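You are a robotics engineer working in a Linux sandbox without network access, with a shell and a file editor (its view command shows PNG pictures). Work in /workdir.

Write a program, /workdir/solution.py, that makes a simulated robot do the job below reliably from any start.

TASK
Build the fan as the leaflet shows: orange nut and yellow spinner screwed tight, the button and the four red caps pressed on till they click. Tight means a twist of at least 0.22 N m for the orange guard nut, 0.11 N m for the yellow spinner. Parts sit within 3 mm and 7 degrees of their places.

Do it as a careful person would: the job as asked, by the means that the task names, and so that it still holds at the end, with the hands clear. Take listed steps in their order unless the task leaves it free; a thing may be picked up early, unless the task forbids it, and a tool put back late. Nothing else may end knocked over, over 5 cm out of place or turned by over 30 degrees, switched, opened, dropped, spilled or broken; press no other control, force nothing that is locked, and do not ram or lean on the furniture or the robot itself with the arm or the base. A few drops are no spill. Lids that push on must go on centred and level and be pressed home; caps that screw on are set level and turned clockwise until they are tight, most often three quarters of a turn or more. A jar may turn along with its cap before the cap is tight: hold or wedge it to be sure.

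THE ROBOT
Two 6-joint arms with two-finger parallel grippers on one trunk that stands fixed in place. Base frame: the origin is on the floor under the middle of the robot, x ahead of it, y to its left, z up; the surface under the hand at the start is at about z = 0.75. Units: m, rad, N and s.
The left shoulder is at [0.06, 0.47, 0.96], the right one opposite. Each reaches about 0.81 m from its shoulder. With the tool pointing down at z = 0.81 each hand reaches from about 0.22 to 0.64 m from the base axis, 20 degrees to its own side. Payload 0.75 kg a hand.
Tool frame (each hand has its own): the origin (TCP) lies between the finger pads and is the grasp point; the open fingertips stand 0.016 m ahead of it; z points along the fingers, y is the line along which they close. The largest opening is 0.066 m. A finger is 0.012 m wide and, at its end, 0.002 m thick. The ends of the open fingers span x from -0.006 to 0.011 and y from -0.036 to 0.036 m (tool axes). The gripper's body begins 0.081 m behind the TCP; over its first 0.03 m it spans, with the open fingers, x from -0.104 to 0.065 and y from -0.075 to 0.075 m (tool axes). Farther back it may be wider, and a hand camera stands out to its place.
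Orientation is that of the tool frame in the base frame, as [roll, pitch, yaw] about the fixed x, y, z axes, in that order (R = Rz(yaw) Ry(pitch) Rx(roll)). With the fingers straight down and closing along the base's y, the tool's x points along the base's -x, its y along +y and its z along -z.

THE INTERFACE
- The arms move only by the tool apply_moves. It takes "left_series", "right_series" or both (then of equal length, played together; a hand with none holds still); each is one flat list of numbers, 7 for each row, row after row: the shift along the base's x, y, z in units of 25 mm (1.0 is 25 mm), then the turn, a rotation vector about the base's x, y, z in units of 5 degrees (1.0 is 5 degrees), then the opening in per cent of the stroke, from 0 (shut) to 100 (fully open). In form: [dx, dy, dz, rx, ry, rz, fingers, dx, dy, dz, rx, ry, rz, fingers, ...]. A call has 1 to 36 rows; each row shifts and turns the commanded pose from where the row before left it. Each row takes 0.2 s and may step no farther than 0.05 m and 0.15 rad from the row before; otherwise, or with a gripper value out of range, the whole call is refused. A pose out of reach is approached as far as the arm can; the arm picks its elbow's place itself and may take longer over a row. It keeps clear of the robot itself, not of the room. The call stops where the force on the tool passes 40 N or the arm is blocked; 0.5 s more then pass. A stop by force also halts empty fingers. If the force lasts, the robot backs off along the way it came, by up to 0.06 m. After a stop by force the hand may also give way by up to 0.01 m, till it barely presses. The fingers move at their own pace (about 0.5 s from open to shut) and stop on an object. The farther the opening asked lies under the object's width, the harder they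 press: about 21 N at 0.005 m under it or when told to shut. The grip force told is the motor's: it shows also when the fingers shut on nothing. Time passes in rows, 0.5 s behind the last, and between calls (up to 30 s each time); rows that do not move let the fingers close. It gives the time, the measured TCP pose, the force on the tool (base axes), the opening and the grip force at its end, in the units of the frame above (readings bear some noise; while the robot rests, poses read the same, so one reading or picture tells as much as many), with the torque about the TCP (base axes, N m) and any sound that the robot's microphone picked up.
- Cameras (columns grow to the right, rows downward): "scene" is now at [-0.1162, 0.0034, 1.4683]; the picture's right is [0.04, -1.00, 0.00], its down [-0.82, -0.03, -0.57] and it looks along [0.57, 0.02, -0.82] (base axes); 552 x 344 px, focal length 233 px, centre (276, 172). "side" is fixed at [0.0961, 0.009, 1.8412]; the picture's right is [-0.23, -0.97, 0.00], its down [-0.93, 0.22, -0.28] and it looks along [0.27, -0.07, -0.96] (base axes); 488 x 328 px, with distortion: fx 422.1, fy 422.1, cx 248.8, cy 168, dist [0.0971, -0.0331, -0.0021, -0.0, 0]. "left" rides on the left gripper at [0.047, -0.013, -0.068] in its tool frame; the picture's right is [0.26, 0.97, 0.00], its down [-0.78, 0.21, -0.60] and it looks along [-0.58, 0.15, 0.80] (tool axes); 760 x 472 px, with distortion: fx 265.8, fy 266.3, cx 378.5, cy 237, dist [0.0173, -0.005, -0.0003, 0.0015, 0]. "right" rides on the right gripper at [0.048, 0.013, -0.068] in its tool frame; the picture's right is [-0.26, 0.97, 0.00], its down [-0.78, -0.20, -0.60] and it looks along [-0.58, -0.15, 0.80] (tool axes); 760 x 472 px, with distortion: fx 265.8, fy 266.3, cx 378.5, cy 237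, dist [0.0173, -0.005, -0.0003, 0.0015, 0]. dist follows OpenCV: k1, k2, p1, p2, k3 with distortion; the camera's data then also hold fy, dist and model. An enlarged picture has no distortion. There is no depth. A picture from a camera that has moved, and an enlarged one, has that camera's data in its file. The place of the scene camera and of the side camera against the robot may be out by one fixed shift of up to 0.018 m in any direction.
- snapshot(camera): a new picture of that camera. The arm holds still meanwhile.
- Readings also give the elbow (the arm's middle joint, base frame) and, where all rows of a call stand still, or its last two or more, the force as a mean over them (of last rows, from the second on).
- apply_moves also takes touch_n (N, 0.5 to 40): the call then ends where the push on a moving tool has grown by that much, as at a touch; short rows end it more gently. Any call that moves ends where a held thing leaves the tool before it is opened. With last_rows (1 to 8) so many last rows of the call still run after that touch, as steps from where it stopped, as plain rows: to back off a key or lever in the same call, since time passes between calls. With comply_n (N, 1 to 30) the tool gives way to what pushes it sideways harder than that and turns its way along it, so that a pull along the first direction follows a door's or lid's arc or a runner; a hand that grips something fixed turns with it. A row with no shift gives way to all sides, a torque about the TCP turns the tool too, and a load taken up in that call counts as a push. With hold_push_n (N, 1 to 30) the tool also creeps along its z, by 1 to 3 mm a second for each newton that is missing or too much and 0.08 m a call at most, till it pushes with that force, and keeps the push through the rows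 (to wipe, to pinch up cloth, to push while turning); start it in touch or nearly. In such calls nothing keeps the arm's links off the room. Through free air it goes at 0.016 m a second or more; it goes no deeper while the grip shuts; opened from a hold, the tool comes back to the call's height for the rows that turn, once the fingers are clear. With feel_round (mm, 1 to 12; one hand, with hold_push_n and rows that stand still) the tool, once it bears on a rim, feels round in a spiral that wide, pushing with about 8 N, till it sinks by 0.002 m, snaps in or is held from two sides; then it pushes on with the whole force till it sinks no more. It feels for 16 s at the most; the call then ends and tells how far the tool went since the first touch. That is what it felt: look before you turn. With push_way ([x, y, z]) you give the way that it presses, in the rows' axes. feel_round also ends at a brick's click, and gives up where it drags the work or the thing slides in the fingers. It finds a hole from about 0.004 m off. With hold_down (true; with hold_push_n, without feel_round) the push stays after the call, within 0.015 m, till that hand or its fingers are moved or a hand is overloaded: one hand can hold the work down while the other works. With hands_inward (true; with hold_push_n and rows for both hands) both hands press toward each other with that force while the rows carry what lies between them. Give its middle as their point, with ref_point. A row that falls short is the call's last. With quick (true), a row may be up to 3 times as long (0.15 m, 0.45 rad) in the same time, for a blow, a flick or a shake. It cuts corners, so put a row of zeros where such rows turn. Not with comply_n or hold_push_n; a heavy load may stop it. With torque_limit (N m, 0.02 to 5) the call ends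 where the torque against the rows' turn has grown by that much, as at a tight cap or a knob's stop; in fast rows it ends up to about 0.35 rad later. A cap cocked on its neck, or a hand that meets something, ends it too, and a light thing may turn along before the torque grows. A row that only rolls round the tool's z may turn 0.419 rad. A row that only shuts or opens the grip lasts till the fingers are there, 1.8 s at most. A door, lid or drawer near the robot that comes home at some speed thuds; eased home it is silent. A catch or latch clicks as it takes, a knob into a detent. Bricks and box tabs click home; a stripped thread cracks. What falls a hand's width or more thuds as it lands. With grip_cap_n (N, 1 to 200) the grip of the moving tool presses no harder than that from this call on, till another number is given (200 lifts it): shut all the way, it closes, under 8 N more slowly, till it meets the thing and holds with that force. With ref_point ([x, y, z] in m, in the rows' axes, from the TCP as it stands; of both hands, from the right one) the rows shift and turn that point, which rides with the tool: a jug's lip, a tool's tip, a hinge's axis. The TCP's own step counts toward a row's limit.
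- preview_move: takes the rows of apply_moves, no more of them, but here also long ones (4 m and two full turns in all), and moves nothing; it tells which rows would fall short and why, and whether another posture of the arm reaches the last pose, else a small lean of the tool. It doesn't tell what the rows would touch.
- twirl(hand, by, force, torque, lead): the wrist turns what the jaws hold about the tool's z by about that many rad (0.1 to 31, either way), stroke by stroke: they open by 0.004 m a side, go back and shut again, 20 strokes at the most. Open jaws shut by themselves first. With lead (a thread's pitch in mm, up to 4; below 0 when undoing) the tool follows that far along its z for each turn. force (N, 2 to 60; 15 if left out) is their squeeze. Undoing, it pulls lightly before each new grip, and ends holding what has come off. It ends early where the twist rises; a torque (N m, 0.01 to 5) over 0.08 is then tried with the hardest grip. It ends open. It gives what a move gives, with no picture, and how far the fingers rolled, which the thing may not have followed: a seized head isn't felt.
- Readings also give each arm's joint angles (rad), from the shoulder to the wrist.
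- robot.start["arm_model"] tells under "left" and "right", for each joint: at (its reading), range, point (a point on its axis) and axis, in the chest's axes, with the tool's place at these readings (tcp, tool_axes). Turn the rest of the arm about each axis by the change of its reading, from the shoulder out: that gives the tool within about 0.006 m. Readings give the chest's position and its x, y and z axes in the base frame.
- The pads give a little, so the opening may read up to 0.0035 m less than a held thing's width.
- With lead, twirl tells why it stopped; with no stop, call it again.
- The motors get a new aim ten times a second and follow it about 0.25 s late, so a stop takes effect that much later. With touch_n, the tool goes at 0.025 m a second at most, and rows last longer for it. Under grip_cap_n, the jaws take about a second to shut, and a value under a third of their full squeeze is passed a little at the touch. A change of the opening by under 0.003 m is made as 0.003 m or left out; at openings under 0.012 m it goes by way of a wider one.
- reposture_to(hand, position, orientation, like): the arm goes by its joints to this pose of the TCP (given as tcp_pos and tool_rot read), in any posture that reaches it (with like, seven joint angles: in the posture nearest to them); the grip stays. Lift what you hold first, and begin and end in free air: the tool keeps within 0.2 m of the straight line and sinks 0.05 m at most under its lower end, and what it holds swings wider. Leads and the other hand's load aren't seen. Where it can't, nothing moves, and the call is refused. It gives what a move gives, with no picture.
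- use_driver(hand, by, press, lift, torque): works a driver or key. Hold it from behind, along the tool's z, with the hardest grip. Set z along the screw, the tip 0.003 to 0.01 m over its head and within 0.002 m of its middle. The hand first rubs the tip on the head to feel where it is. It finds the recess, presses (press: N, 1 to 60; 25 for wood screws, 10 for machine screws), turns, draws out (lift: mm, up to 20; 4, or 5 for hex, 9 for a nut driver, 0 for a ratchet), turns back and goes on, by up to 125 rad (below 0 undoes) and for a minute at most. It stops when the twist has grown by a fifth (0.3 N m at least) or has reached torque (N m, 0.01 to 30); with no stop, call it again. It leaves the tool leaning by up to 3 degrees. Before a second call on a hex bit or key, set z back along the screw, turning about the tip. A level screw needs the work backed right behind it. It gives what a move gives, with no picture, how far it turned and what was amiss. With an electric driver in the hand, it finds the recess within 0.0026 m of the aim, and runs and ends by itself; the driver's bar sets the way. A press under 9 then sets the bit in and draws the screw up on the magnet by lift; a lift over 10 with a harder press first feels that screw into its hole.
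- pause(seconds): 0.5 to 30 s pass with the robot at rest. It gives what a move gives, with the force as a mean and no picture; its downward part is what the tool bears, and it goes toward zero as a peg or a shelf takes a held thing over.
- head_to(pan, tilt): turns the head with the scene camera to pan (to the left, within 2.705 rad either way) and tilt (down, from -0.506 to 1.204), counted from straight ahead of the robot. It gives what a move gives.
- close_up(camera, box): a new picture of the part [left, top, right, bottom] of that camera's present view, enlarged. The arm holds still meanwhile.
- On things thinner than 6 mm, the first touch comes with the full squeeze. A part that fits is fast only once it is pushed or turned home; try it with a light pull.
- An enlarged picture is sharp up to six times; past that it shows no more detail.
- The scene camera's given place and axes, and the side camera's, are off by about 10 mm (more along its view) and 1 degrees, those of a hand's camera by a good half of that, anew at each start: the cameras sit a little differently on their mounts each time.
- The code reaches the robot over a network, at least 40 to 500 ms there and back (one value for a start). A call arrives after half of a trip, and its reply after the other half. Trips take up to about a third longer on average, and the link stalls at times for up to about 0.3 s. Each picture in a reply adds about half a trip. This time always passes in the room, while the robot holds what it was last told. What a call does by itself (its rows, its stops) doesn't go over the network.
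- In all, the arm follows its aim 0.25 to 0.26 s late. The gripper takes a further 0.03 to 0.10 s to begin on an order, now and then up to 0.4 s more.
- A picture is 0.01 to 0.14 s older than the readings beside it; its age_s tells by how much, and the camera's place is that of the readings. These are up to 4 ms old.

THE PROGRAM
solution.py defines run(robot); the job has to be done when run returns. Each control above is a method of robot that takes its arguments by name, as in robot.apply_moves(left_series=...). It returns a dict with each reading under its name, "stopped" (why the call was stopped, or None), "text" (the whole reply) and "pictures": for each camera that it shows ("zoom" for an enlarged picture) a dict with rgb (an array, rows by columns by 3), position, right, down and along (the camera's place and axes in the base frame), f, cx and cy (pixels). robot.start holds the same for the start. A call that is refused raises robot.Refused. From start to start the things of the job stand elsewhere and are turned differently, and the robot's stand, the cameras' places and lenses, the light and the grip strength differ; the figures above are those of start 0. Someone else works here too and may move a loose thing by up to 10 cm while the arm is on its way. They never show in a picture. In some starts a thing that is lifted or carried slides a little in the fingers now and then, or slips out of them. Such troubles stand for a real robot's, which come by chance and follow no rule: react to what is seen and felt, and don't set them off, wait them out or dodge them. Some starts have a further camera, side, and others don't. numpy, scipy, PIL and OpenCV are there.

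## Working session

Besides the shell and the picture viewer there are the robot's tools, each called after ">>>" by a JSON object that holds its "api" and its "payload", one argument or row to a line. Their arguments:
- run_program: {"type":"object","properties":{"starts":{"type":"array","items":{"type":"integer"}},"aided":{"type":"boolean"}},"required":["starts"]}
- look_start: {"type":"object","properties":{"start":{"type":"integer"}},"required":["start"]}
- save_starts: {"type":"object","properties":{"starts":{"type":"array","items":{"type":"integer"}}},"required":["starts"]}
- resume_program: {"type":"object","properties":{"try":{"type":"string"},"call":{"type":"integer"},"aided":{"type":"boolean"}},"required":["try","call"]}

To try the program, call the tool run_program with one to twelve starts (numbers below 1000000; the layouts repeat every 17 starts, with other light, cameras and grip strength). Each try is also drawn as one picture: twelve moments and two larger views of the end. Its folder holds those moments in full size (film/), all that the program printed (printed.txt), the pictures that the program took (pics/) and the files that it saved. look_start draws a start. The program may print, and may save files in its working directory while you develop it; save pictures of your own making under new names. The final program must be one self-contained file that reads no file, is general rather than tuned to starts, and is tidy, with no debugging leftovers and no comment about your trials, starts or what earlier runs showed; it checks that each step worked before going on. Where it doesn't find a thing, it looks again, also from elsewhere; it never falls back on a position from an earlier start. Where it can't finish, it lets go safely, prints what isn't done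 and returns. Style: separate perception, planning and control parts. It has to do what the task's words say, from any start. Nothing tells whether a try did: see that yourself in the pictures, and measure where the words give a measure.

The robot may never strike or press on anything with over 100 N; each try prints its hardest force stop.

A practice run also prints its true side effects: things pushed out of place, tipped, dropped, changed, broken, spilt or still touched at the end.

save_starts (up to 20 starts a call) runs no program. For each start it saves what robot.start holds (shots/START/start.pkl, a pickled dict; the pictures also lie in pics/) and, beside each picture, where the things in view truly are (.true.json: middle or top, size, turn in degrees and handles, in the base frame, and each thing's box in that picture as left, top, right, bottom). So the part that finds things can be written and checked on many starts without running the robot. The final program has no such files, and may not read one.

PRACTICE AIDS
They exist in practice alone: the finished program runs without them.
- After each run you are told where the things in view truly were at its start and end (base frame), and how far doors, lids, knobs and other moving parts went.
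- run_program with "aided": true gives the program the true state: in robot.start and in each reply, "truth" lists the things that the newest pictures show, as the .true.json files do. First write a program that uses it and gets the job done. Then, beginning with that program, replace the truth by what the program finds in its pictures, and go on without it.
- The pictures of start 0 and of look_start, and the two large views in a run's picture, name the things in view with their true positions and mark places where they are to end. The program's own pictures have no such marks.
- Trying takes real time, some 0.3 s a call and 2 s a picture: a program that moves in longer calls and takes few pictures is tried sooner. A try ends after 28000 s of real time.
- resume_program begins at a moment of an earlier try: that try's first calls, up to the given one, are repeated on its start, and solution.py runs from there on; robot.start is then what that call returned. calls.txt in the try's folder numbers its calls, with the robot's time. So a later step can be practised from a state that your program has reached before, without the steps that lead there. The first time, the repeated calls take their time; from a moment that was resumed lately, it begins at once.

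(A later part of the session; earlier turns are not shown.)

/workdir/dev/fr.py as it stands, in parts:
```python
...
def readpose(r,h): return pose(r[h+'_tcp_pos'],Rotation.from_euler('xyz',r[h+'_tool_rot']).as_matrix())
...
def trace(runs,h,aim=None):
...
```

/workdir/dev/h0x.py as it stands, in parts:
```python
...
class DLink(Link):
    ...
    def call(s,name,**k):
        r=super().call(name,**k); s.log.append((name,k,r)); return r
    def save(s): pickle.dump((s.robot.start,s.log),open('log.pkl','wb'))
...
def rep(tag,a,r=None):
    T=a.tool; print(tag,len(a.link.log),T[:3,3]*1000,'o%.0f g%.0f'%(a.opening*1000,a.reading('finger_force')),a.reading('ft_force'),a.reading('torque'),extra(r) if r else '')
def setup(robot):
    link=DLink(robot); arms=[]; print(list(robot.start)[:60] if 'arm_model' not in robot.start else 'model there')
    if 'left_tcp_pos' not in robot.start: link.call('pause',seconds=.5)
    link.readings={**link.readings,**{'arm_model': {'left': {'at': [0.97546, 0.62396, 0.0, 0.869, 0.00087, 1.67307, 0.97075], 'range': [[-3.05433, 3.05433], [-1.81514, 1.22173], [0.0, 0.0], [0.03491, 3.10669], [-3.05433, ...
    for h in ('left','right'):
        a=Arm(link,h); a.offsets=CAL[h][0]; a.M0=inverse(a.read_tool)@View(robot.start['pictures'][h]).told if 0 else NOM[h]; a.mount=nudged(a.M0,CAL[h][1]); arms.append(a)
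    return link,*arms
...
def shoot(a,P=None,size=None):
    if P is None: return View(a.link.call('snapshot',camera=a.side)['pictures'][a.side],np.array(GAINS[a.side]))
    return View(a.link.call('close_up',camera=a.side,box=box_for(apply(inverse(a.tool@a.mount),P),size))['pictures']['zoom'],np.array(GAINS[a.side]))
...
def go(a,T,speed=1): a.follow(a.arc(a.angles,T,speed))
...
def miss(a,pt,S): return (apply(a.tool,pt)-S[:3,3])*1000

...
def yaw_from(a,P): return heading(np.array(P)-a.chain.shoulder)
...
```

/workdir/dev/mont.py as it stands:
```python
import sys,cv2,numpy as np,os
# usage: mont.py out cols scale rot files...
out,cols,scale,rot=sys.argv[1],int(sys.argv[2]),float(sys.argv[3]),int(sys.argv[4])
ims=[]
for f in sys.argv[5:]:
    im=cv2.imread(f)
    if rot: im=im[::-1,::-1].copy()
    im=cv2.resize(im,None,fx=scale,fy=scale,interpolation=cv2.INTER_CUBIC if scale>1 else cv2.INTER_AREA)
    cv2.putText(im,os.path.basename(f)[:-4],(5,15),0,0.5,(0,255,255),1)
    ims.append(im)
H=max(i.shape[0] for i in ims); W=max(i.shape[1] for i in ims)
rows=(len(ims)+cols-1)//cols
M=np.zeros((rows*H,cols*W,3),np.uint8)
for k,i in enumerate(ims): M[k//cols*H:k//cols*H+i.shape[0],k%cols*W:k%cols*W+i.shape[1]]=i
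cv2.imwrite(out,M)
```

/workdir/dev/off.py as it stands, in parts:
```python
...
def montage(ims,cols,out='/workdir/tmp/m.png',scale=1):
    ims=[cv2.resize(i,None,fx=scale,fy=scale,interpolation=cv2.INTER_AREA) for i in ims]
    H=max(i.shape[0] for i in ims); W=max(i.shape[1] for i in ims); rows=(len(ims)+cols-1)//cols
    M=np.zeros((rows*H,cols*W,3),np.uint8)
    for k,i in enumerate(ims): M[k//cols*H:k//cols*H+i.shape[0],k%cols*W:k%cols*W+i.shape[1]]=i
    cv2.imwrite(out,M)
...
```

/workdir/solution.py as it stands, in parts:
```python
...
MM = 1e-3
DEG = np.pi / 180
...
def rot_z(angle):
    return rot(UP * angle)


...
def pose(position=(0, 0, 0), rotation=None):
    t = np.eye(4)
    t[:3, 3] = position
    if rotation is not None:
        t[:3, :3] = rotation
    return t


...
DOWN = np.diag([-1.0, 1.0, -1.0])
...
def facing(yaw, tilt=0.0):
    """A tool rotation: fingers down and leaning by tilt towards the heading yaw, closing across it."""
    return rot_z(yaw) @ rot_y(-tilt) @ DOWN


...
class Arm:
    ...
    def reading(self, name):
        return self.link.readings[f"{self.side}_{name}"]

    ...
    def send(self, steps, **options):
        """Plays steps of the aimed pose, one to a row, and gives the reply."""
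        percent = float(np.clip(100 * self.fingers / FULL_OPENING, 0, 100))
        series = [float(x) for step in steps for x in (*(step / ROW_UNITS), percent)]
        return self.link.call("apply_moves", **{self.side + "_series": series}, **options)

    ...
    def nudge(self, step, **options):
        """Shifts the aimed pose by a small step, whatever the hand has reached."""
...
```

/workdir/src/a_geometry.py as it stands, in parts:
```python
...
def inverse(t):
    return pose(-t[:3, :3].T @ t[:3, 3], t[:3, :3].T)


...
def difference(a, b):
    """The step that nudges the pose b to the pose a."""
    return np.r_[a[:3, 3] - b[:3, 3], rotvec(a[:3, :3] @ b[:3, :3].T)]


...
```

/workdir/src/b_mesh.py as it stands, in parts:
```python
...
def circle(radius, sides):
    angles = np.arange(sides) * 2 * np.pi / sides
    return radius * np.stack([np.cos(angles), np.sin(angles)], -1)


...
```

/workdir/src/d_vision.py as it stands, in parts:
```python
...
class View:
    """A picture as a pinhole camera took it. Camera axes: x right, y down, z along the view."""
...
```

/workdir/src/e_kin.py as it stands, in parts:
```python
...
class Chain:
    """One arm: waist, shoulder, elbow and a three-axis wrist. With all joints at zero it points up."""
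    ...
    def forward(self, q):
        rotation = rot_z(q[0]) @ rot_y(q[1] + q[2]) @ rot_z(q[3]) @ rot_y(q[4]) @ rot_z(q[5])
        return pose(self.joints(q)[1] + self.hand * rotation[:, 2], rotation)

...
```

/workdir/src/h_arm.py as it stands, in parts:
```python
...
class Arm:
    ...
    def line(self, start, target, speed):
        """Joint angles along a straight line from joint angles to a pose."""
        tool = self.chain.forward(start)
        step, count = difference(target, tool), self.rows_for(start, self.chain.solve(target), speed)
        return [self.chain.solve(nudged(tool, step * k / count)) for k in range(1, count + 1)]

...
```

```bash
cd /workdir; cat > dev/plot.py <<'EOF'
def plot(series,w=330,h=260,title=''):
    im=np.full((h,w,3),255,np.uint8); X=np.concatenate([s[0] for s in series]); Y=np.concatenate([s[1] for s in series])
    x0,x1,y0,y1=X.min(),X.max()+1e-9,Y.min(),Y.max()+1e-9
    P=lambda x,y:(int(10+(x-x0)/(x1-x0)*(w-20)),int(h-20-(y-y0)/(y1-y0)*(h-40)))
    cv2.line(im,P(x0,0),P(x1,0),(200,200,200)); cv2.line(im,P(0,y0),P(0,y1),(200,200,200))
    for k,s in enumerate(series):
        c=[(200,0,0),(0,0,220),(0,150,0),(0,150,200),(150,0,150),(0,0,0)][k%6]
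        for x,y in zip(s[0],s[1]): cv2.circle(im,P(x,y),2,c,-1)
        if len(s)>2: cv2.polylines(im,[np.array([P(x,y) for x,y in zip(s[0],s[1])])],False,c)
    cv2.putText(im,f'{title} y {y0:.3g}..{y1:.3g}',(5,12),0,.42,(0,0,0)); cv2.putText(im,f'x {x0:.3g}..{x1:.3g}',(5,h-5),0,.42,(0,0,0)); cv2.rectangle(im,(0,0),(w-1,h-1),(0,0,0)); return im
EOF
cat > dev/fr2.py <<'EOF'
exec(open('/workdir/dev/fr.py').read().split("if __name__")[0]); exec(open('/workdir/dev/plot.py').read())
def jac(ch,q):
    T=ch.forward(q); return np.array([difference(ch.forward(q+e),T)/1e-6 for e in np.eye(6)*1e-6]).T
ims=[]
for row,(runs,h) in enumerate(((['runs/017_start16'],'right'),(['runs/022_start16'],'left'),(['runs/023_start16'],'right'))):
    ch,o=trace(runs,h)
    o=[x for x in o if not x['opt'] and abs(x['q'][3])<1.3]
    tau=np.array([jac(ch,x['q']).T@np.r_[x['F'],x['T']] for x in o]); gap=np.array([x['aim']-x['q'] for x in o]); q=np.array([x['q'] for x in o])
    small=np.abs(np.diff(q,axis=0)).max(1)<.06
    for j in range(6):
        x,y=np.diff(gap,axis=0)[small,j]*1e3,np.diff(tau,axis=0)[small,j]
        ims.append(plot([(x,y)],260,220,title='k %.0f'%(x@y/(x@x)*1e3)))
    dq=np.diff(q,axis=0)
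    for j in range(6): ims.append(plot([(np.clip(dq[:,j]*1e3,-40,40),tau[1:,j])],260,220,'tau vs dq'))
montage(ims,6)
EOF
python dev/fr2.py
```

```text
(no output)
```

View /workdir/tmp/m.png

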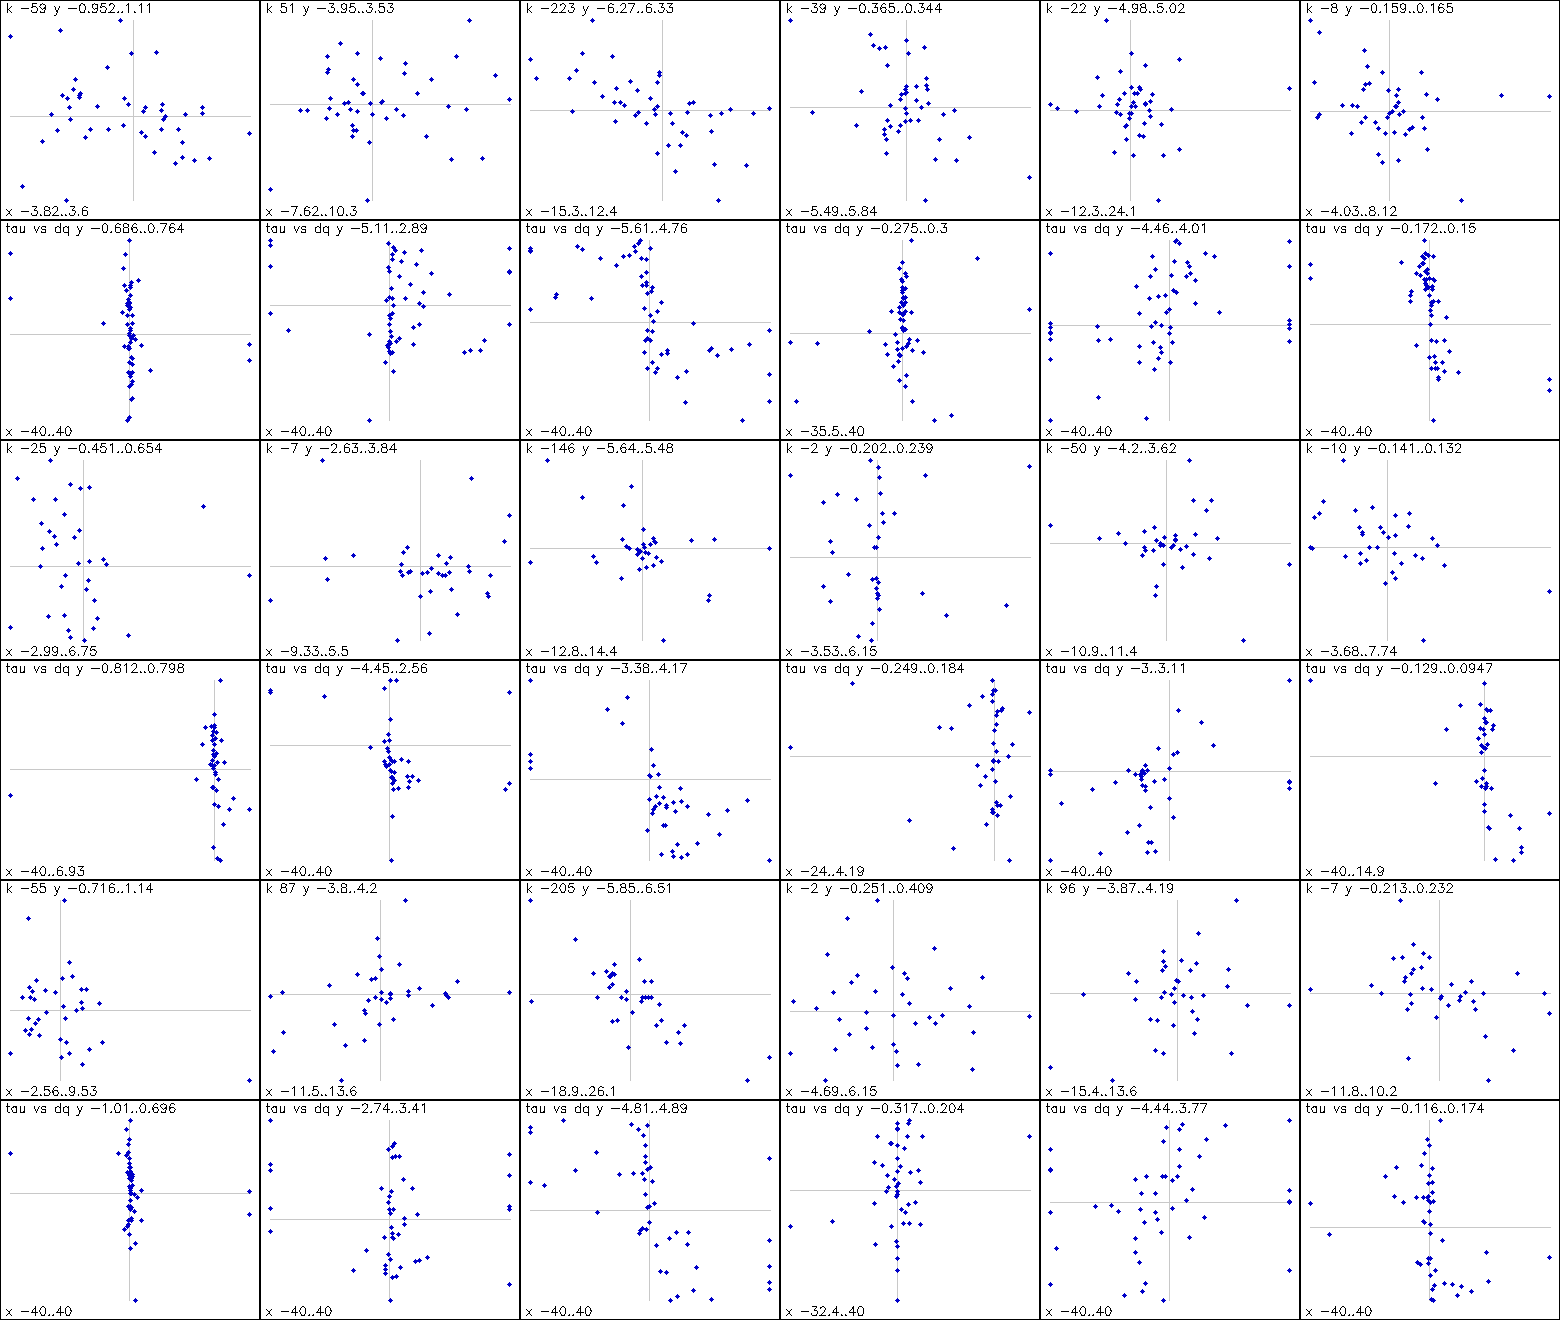

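```bash
cd /workdir; cat > dev/fr2.py <<'EOF'
exec(open('/workdir/dev/fr.py').read().split("if __name__")[0]); exec(open('/workdir/dev/plot.py').read())
def jac(ch,q):
    T=ch.forward(q); return np.array([difference(ch.forward(q+e),T)/1e-6 for e in np.eye(6)*1e-6]).T
ims=[]
for row,(runs,h) in enumerate(((['runs/017_start16'],'right'),(['runs/022_start16'],'left'),(['runs/023_start16'],'right'))):
    ch,o=trace(runs,h)
    o=[x for x in o if not x['opt'] and abs(x['q'][3])<1.3]
    tau=[]
    for x in o:
        J=jac(ch,x['q']); T=ch.forward(x['q']); Jw=J[:3]-np.cross(J[3:].T,T[:3,2]*.2).T
        tau.append(Jw.T@x['F']+J[3:].T@x['T'])
    tau=np.array(tau); gap=np.array([x['aim']-x['q'] for x in o]); q=np.array([x['q'] for x in o])
    small=np.abs(np.diff(q,axis=0)).max(1)<.06
    for j in range(6):
        x,y=np.diff(gap,axis=0)[small,j]*1e3,np.diff(tau,axis=0)[small,j]
        ims.append(plot([(x,y)],260,220,title='k %.0f'%(x@y/(x@x)*1e3)))
    dq=np.diff(q,axis=0)
    for j in range(6): ims.append(plot([(np.clip(dq[:,j]*1e3,-40,40),tau[1:,j])],260,220,'tau vs dq'))
montage(ims,6)
np.set_printoptions(precision=1,suppress=True,linewidth=220)
for a,b,t in zip(o[35:],o[36:],tau[36:]): print(b['i'],(b['aim']-a['aim'])*1e3,(b['q']-a['q'])*1e3,(b['qr']-a['qr'])*1e3,t*[1,1,1,10,10,10])
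EOF
python dev/fr2.py
```

```text
48 [  -0.5   -1.6  101.2    3.2 -101.7   -3.8] [  -0.5   -7.9  107.5    7.6 -102.3  -11. ] [   0.   -9.  108.    9. -105.  -10.] [ 0.5  2.8 -0.4 -0.7  1.3  1. ]
49 [ -0.3   6.5   8.3  -3.3 -12.    4.9] [ -0.2  -0.6   5.7  -6.9 -10.2   0.4] [ 0.  0.  5. -7. -7.  2.] [ 0.2  1.6 -0.5  0.5  1.  -1.2]
50 [ 0.5  6.3  5.5  1.5 -5.4  5.4] [ -0.1  -1.8  12.5   4.  -11.6   1.3] [  0.  -1.  11.   3. -11.   0.] [ 0.5  0.9 -0.3 -1.  -0.9 -1.2]
51 [ 0.2  8.1 -4.3 -1.2  3.2  4.2] [-0.2  1.2 -0.3 -4.6  0.9 10.4] [-2.  0.  0. -3.  0. 10.] [ 0.1 -0.4 -0.4  0.8 -0.3 -1. ]
52 [ 0.7  7.8 -4.9  2.2  3.1 -2.7] [-0.3  0.9 -1.4 -0.   2.5 -0.3] [ 0.  1.  0. -2.  0.  2.] [ 0.3 -1.9 -0.4 -0.5 -0.5  0.3]
53 [ 1.   7.5 -4.7  2.2  1.6 -2.4] [-0.4  7.6 -1.6  6.9  3.1  0.8] [0. 7. 0. 9. 2. 0.] [-0.2 -1.4  0.5 -0.6 -0.7  0.6]
54 [ 0.8  3.2 -5.4 -2.6  0.4 -3.5] [ 0.   3.1 -0.8 -0.9 -1.3 -1.9] [ 0.  6. -6. -4.  4. -2.] [-0.2 -1.4  1.   0.6 -1.3  1.2]
55 [  0.1   3.9 -10.2  -0.    6.3   0.3] [ 0.1  0.9 -4.   0.   3.1 -0.9] [ 0.  0. -3.  0.  3. -2.] [ 0.2 -1.3  1.   1.  -0.8  1.4]
56 [ 0.1  3.  -7.  -0.   3.9  0.1] [-0.1  1.9 -6.3 -0.   4.3 -0. ] [ 0.  1. -5.  0.  4.  0.] [ 0.2 -1.5  1.   0.7 -0.7  1.3]
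59 [  0.9  -0.7  18.2  -0.  -17.6   0.6] [ 0.7  3.3 -3.6 -1.9 -9.8  0.8] [  0.   2.   0.   0. -13.   0.] [ 0.2 -1.2 -0.8  0.5  1.4  0.7]
60 [  0.9 -13.1  49.    0.  -35.9   0.3] [ -0.2  -1.6  51.5  -0.1 -37.9  -0.6] [  0.   0.  47.   0. -35.   0.] [-0.4  0.5 -0.9  1.   0.8  0.4]
61 [  1.2   3.5 -20.5  -0.1  17.    1.5] [-0.7  0.8 -1.7  1.9  9.9 -0.9] [0. 0. 0. 0. 9. 0.] [-0.3  0.3  1.3  0.2 -1.2  0.5]
62 [  1.2  14.9 -31.7  -0.1  16.8   1.5] [  0.8   1.3 -28.8  -2.   18.4   1.3] [  0.   2. -28.   0.  16.   0.] [ 0.1 -1.   1.2  0.8 -1.1  0.4]
```

View /workdir/tmp/m.png

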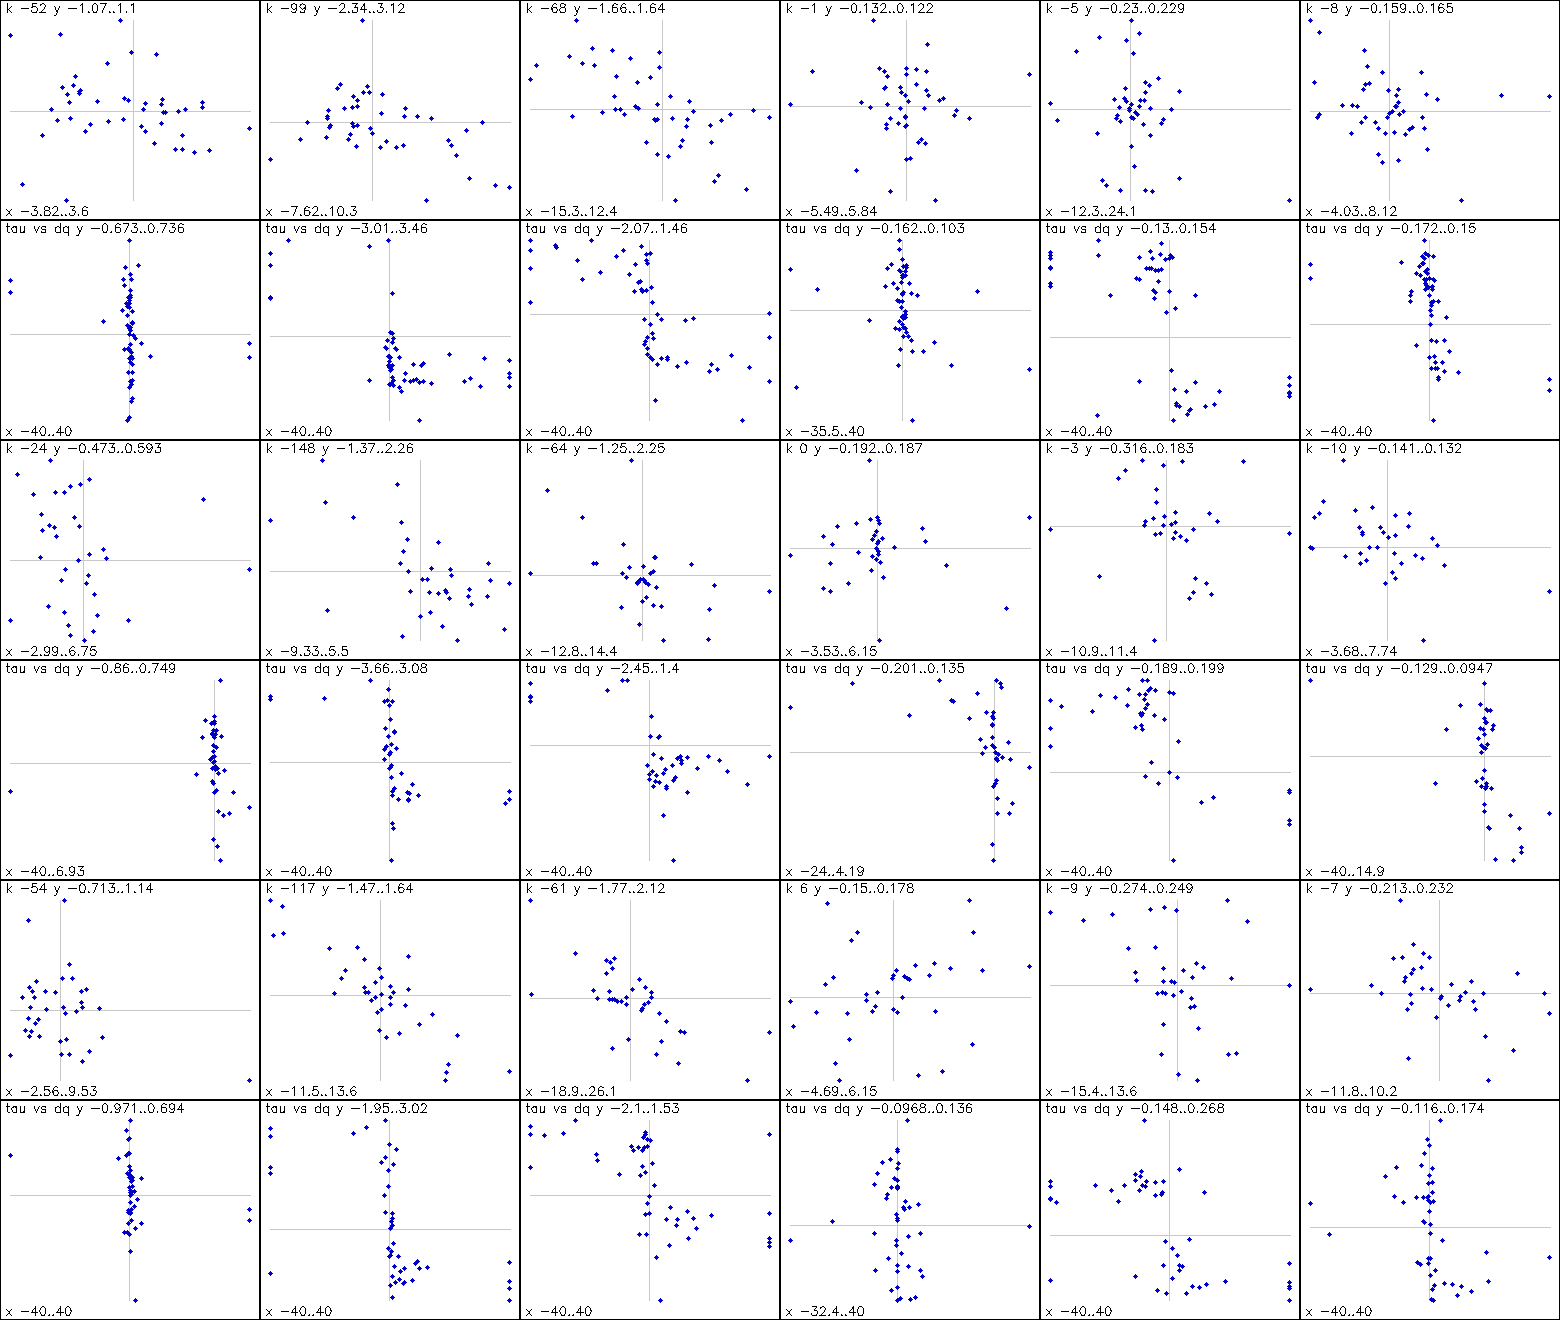

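```bash
cd /workdir; cat > dev/fr3.py <<'EOF'
exec(open('/workdir/dev/fr.py').read().split("if __name__")[0]); exec(open('/workdir/dev/plot.py').read())
ch,o=trace(['runs/017_start16','runs/023_start16'],'right')
o=[x for x in o if abs(x['q'][3])<1.3]
print(o[5]['q'],o[5]['qr'],o[25]['q'],o[25]['qr'])
sg=np.array([1,1,1,1,1,1])
Q=np.array([x['q'] for x in o]); QR=np.array([x['qr'] for x in o])
for j in range(6):
    p=np.polyfit(QR[:,j],Q[:,j],1); print(j,p,np.std(Q[:,j]-np.polyval(p,QR[:,j]))*1e3)
    sg[j]=np.sign(p[0])
step=2*np.pi/4096
print(((QR/step)-np.round(QR/step)).std(0))
QS=np.round(QR/step)*step*sg
for nm,QQ in (('raw',QR*sg),('snap',QS)):
    D=np.array([difference(ch.forward(a),ch.forward(b)) for a,b in zip(Q,QQ)])*1e3
    print(nm,D.mean(0),D.std(0),np.diff(D,axis=0).std(0)/1.414)
for x,d in list(zip(o,D))[-22:]: print(x['i'],x['qr'],x['pos'],d)
EOF
python dev/fr3.py
```

```text
[1.096 0.928 0.981 0.012 1.217 0.077] [1.096 0.929 0.979 0.012 1.22  0.077] [ 0.469  0.136  2.228  0.025  0.776 -0.056] [ 0.469  0.134  2.229  0.024  0.777 -0.058]
0 [ 1.001 -0.001] 0.6187620714640567
1 [0.999 0.   ] 1.0366733519548355
2 [0.999 0.002] 1.6085699477647617
3 [0.997 0.   ] 0.9355391701693987
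4 [ 0.999 -0.   ] 1.4275504648675537
5 [1.001 0.   ] 1.1315651453754807
[0.326 0.285 0.263 0.291 0.3   0.298]
raw [ 0.123 -0.01   0.003  0.7   -0.459 -0.675] [0.338 0.275 0.358 1.089 0.99  1.194] [0.272 0.226 0.325 1.033 0.818 0.929]
snap [ 0.06   0.034  0.021  0.683 -0.69  -0.348] [0.429 0.368 0.379 1.093 1.142 1.456] [0.317 0.268 0.316 1.02  0.963 0.997]
40 [ 0.894  0.808  0.719  0.01   1.58  -0.023] [ 0.412 -0.029  0.937] [ 0.526 -0.374 -0.21   1.193 -0.112 -2.817]
41 [ 0.895  0.796  0.74   0.009  1.566 -0.021] [ 0.411 -0.029  0.938] [ 0.037  0.279 -0.407  1.678 -0.981 -1.158]
42 [ 0.895  0.796  0.74   0.009  1.569 -0.014] [ 0.411 -0.029  0.939] [-0.279  0.256  0.416  0.773 -0.734 -0.523]
43 [ 0.895  0.794  0.717  0.012  1.585 -0.014] [ 0.411 -0.028  0.946] [-0.471  0.114 -0.414  0.622 -0.527  1.291]
44 [ 0.895  0.794  0.717  0.014  1.583 -0.014] [ 0.411 -0.028  0.946] [-0.324 -0.016 -0.132  0.045 -1.992  1.217]
45 [ 0.895  0.794  0.717  0.014  1.578 -0.014] [ 0.412 -0.027  0.946] [ 0.202 -0.132  0.222  1.009 -1.403 -0.673]
46 [ 0.894  0.794  0.73   0.014  1.566 -0.016] [ 0.412 -0.027  0.943] [ 0.456 -0.065  0.474  0.657 -1.066 -2.035]
47 [ 0.894  0.794  0.735  0.007  1.566 -0.016] [ 0.413 -0.029  0.941] [ 0.537 -0.029  0.71   2.034 -2.056 -2.056]
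48 [ 0.894  0.785  0.843  0.016  1.461 -0.026] [ 0.411 -0.029  0.913] [ 0.48  -0.524  0.385 -0.645  0.02  -2.155]
49 [ 0.894  0.785  0.848  0.009  1.454 -0.024] [ 0.413 -0.029  0.912] [ 1.091 -0.233  0.462  1.686 -2.907 -1.296]
50 [ 0.894  0.784  0.859  0.012  1.443 -0.024] [ 0.412 -0.029  0.909] [ 0.851 -0.302  0.104  1.798 -1.766 -2.755]
51 [ 0.892  0.784  0.859  0.009  1.443 -0.014] [ 0.413 -0.029  0.909] [-0.274  0.36  -0.49  -0.615 -1.85   0.592]
52 [ 0.892  0.785  0.859  0.007  1.443 -0.012] [ 0.413 -0.03   0.909] [-0.461  0.312  0.278 -0.075 -0.459  2.014]
53 [ 0.892  0.792  0.859  0.016  1.445 -0.012] [ 0.411 -0.03   0.905] [-0.182  0.048 -0.064 -1.644 -0.163  0.94 ]
54 [ 0.892  0.798  0.853  0.012  1.449 -0.014] [ 0.412 -0.029  0.903] [-0.423  0.444  0.054  2.477 -0.776  1.057]
55 [ 0.892  0.798  0.85   0.012  1.452 -0.016] [ 0.412 -0.029  0.904] [-0.367  0.587 -0.164  2.501 -0.714  0.487]
56 [ 0.892  0.799  0.845  0.012  1.456 -0.016] [ 0.412 -0.029  0.905] [-0.271  0.634  0.112  2.499 -0.716  0.45 ]
59 [ 0.892  0.801  0.845  0.012  1.443 -0.016] [ 0.414 -0.027  0.904] [-0.159  0.798  0.164  0.786 -1.708  0.505]
60 [ 0.892  0.801  0.892  0.012  1.408 -0.016] [ 0.411 -0.03   0.89 ] [-0.472  0.224 -0.597 -0.27  -1.011  0.946]
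61 [ 0.892  0.801  0.892  0.012  1.417 -0.016] [ 0.41  -0.032  0.89 ] [-0.315  0.351 -0.529  1.039  0.328  0.909]
62 [ 0.892  0.803  0.864  0.012  1.433 -0.016] [ 0.412 -0.029  0.898] [-0.548  0.126 -0.093 -1.485 -0.072  0.646]
63 [ 0.894  0.819  0.871  0.012  1.393 -0.016] [ 0.415 -0.025  0.887] [ 0.943 -0.468  0.634  1.561 -2.129 -1.95 ]
```

```bash
cd /workdir; tail -1 runs/023_start16/calls.txt; cat > dev/p6.py <<'EOF'
def run(robot):
    link,L,R=setup(robot)
    try:
        F=pose([.411,-.031,.757],rot_z(-175.7*DEG)); B=pose([.4103,-.0314,.8501],rot_z(-175.5*DEG)); S=B@pose([0,0,.0175]); H=pose(np.array([2.2,0,18.0])*MM); pt=H[:3,3]; R.fingers=0
        r=R.send([np.zeros(6)]*2,hold_push_n=6,feel_round=8); rep('feel',R,r); print('miss',miss(R,pt,S))
        shoot(R,S[:3,3],.08); shoot(L,S[:3,3],.06)
        for k in range(2):
            r=link.call('twirl',hand='right',by=10,force=25,torque=.3,lead=2); rep('twirl',R,r); print('miss',miss(R,pt,S))
            shoot(R,S[:3,3],.08); shoot(L,S[:3,3],.06)
    finally: link.save()
EOF
cat src/* dev/h0x.py dev/p6.py > solution.py
```

```text
230 330.4 s close_up
```

>>> {"api": "resume_program", "payload": {
  "try": "runs/023_start16",
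  "call": 230,
  "aided": true
}}

```text
start 16: the program ran to its end; ended at 385 s after 9 calls; force stops 0; side effects: fan foot is still touched; fan button does not stay where it was left; picture: runs/024_start16/film.png
truly, at the start (base frame, m): fan foot with motor middle [0.456, 0.011, 0.835], turned -90.0 degrees; rear guard middle [0.5, 0.31, 0.785], turned -90.0 degrees; blue propeller middle [0.37, 0.165, 0.771], turned -90.0 degrees; front guard middle [0.539, -0.327, 0.785], turned -7.0 degrees; black push button middle [0.328, -0.014, 0.766], turned 74.0 degrees; orange guard nut middle [0.607, -0.137, 0.763], turned 80.0 degrees; yellow spinner middle [0.35, -0.153, 0.768], turned 159.0 degrees; red guard cap middle [0.313, 0.028, 0.766], turned 91.0 degrees; red guard cap middle [0.387, -0.426, 0.759], turned 113.0 degrees; red guard cap middle [0.376, -0.272, 0.766], turned -94.0 degrees; red guard cap middle [0.306, -0.22, 0.766], turned -36.0 degrees; fan parts board middle [0.445, 0.01, 0.754], turned -90.0 degrees; desk fan leaflet middle [0.753, -0.025, 0.883], turned -90.0 degrees
truly, at the end (base frame, m): fan foot with motor middle [0.378, 0.049, 0.84], turned -142.0 degrees; rear guard middle [0.398, 0.023, 0.883], turned -142.0 degrees; blue propeller middle [0.374, 0.169, 0.775], turned -100.0 degrees; front guard middle [0.539, -0.327, 0.785], turned -7.0 degrees; black push button middle [0.332, 0.105, 0.796], turned 86.0 degrees; orange guard nut middle [0.398, 0.022, 0.873], turned -16.0 degrees; yellow spinner middle [0.35, -0.153, 0.768], turned 159.0 degrees; red guard cap middle [0.328, -0.331, 0.766], turned 62.0 degrees; red guard cap middle [0.387, -0.426, 0.759], turned 113.0 degrees; red guard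 cap middle [0.376, -0.272, 0.766], turned -94.0 degrees; red guard cap middle [0.306, -0.22, 0.766], turned -36.0 degrees; fan parts board middle [0.445, 0.01, 0.754], turned -90.0 degrees; desk fan leaflet middle [0.753, -0.025, 0.883], turned -90.0 degrees
truly, parts that move: clothes peg jaw turns from 0 (shut) to 18 (open) degrees: -0 at the start, -0 to -0 on the way, -0 at the end; clothes peg jaw turns from 0 (shut) to 18 (open) degrees: -0 at the start, -0 to -0 on the way, -0 at the end; clothes peg jaw turns from 0 (shut) to 18 (open) degrees: -0 at the start, -0 to -0 on the way, -0 at the end; tumble dryer water tank slides from 0 (shut) to 200 (open) mm: 0 at the start, 0 to 0 on the way, 0 at the end
model there
feel 1 [415.1 -23.8 878.8] o46 g31 [-11.8, -16.3, 5.1] [0.05, -0.2, 0.02] the right tool went since the first touch: [0.0001, 0.0024, -0.0065] / stops so far: 1, the hardest at 40 N
miss [ 3.9  6.3 -6.8]
twirl 4 [396.7   6.  912.3] o66 g0 [-7.8, -12.0, -3.4] [0.13, -0.04, 0.0] stops so far: 1, the hardest at 40 N / stopped: the force on the tool changed by as much as was asked; the commanded pose is now the measured one / fingers rolled: 2.618 / strokes: 2
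miss [-12.4  39.4  26.7]
twirl 7 [395.2   6.  907.1] o0 g25 [3.4, 3.6, -0.7] [0.09, 0.06, 0.07] stops so far: 1, the hardest at 40 N / fingers rolled: 0.0 / strokes: 0 / stopped: the jaws are shut, and hold nothing
miss [-14.   39.4  21.5]
```

```bash
cd /workdir; ls runs/024_start16/pics runs/023_start16/pics | tail -42 | grep png | tr '\n' ' '; P=runs/024_start16/pics; Z=$(ls runs/023_start16/pics/*zoom.png | tail -2); python dev/mont.py tmp/m.png 2 0.8 1 $Z $(ls $P/*zoom.png | tail -6 | head -4)
```

```text
199_zoom.png 206_zoom.png 212_zoom.png 223_zoom.png 240_zoom.png 264_right.png 265_zoom.png 271_zoom.png 272_zoom.png 274_zoom.png 277_zoom.png 278_zoom.png 281_zoom.png 282_zoom.png 284_zoom.png 285_zoom.png 
```

View /workdir/tmp/m.png

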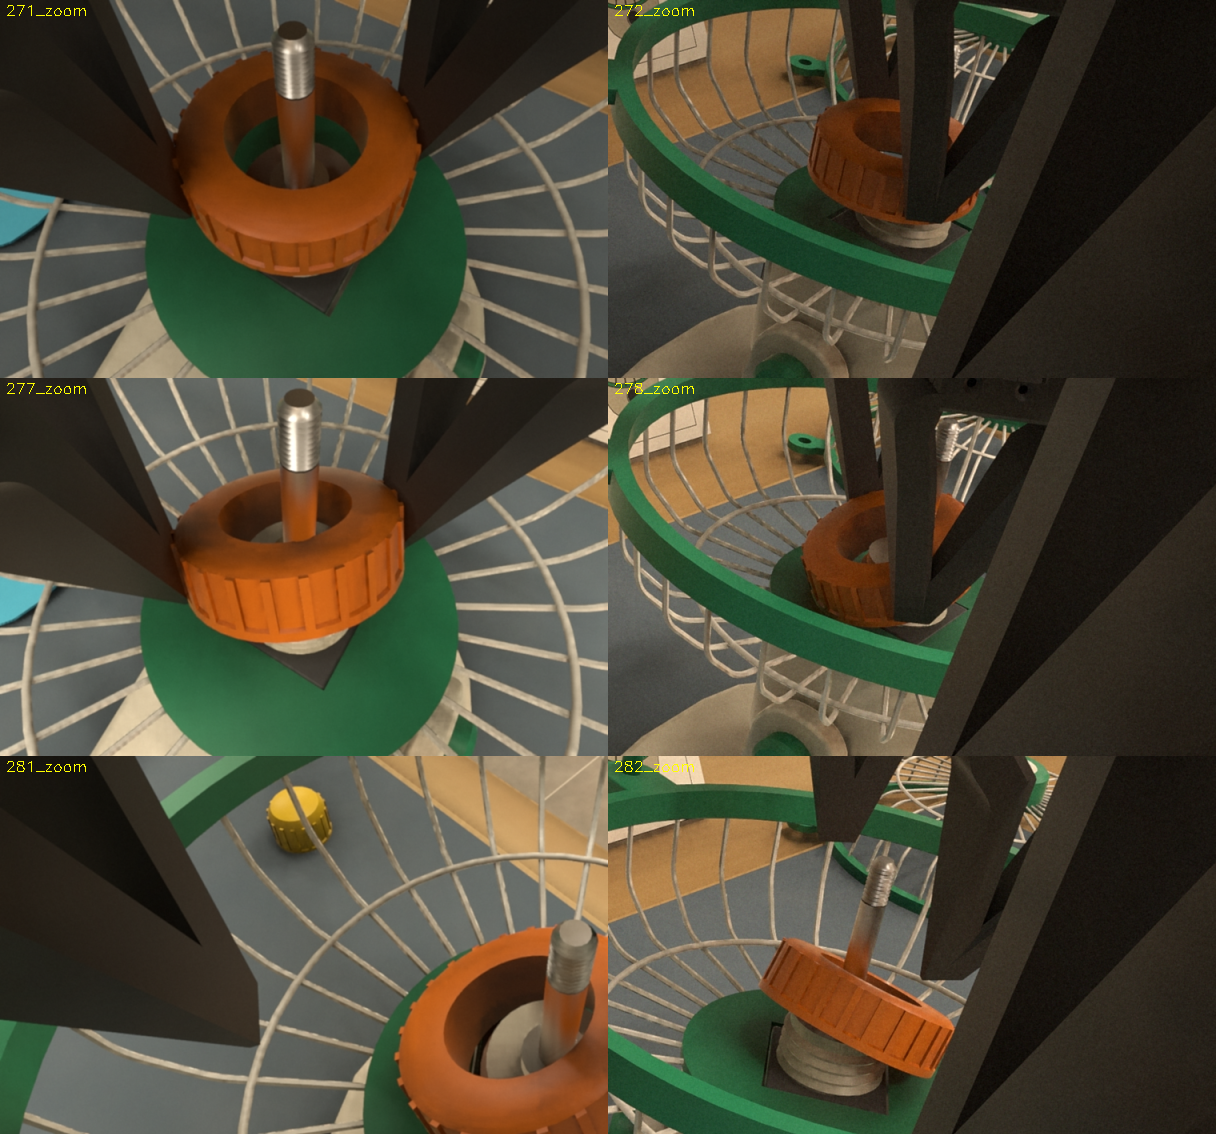

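View /workdir/runs/024_start16/film.png

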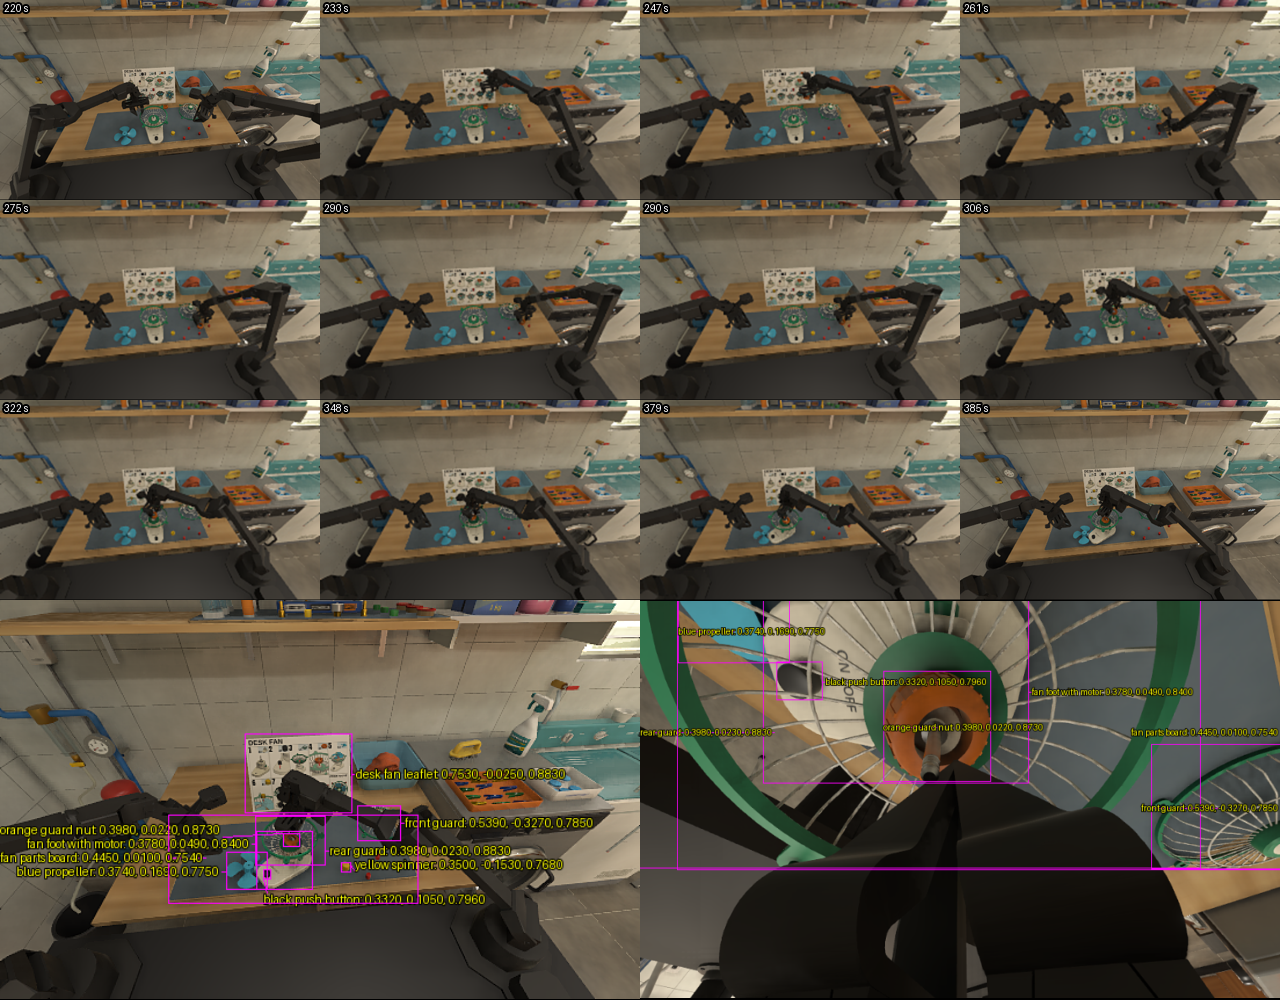

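```bash
cd /workdir; cat > dev/fr4.py <<'EOF'
exec(open('/workdir/dev/fr.py').read().split("if __name__")[0])
st,log=pickle.load(open('runs/008_start16/log.pkl','rb'))
for h in ('left','right'):
    ch=Chain(st,h); last=st; D=[];E=[]; M=[]
    for n,k,r in log:
        if n=='snapshot' and k['camera']==h:
            told=View(r['pictures'][h]).told; qr=np.array(last[h+'_joint angles'])[Chain.MOVING]
            M.append((inverse(readpose(last,h))@told,inverse(ch.forward(qr))@told))
            keys=list(r)
        elif n=='apply_moves': last=r
    for i in (0,1):
        D=np.array([difference(m[i],M[0][i]) for m in M])*1e3; print(h,i,len(D),D.std(0))
print(keys); print({k:v for k,v in r['pictures'].items() and [(a,b) for a,b in list(r['pictures'].values())[0].items() if a!='rgb']} if r['pictures'] else '')
for n,k,r in log:
    if n=='close_up': print({a:b for a,b in r['pictures']['zoom'].items() if a!='rgb'}, list(r)); break
EOF
python dev/fr4.py
```

```text
left 0 20 [0.334 0.238 0.221 0.798 0.883 0.647]
left 1 20 [ 278.817  257.366   80.661  428.906   13.089 1484.264]
right 0 18 [0.409 0.44  0.191 1.394 1.005 3.417]
right 1 18 [0.39  0.398 0.316 1.39  1.202 3.079]
['stopped', 'text', 'taken', 'truth', 'pictures']
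{'position': array([0.394, 0.142, 1.074]), 'right': array([0.822, 0.561, 0.099]), 'down': array([ 0.386, -0.676,  0.628]), 'along': array([ 0.42 , -0.478, -0.772]), 'f': 1339.3, 'cx': 430.7, 'cy': 206.2, 'age_s': 0.031}
{'position': array([0.403, 0.297, 0.99 ]), 'right': array([-0.255,  0.967, -0.006]), 'down': array([0.779, 0.209, 0.591]), 'along': array([ 0.572,  0.146, -0.807]), 'f': 528.8, 'cx': 408.5, 'cy': 337.3, 'age_s': 0.035} ['stopped', 'text', '1.99 times; it has an f, cx and cy of its own', 'truth', 'pictures']
```

```bash
cd /workdir; cat > dev/p7.py <<'EOF'
def run(robot):
    link,L,R=setup(robot)
    np.set_printoptions(precision=2)
    try:
        for a,P in ((R,[.40,-.06,.93]),(L,[.40,.15,.93])):
          for mv in range(2):
            if mv==0: go(a,pose(np.array(P)+[0,0,.02],facing(yaw_from(a,P))))
            else: a.nudge(np.r_[0,0,-.004,0,0,0])
            T0=a.read_tool; q0=np.array(a.reading('joint angles'))
            for k in range(4):
                c=View(link.call('close_up',camera=a.side,box=[300,200,400,262])['pictures']['zoom']).told@inverse(a.M0)
                if k==0: C0=c
                r=link.call('pause',seconds=.5) if k%2 else a.send([np.zeros(6)])
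                print(a.side,difference(a.read_tool,T0)*1e3,difference(c,T0)*1e3,(np.array(a.reading('joint angles'))-q0)*1e3,a.reading('ft_force'))
          go(a,pose([.3,.33*np.sign(P[1]),1.05],DOWN))
        print(robot.start['arm_model'])
    finally: link.save()
EOF
cat src/* dev/h0x.py dev/p7.py > solution.py
```

```text
(no output)
```

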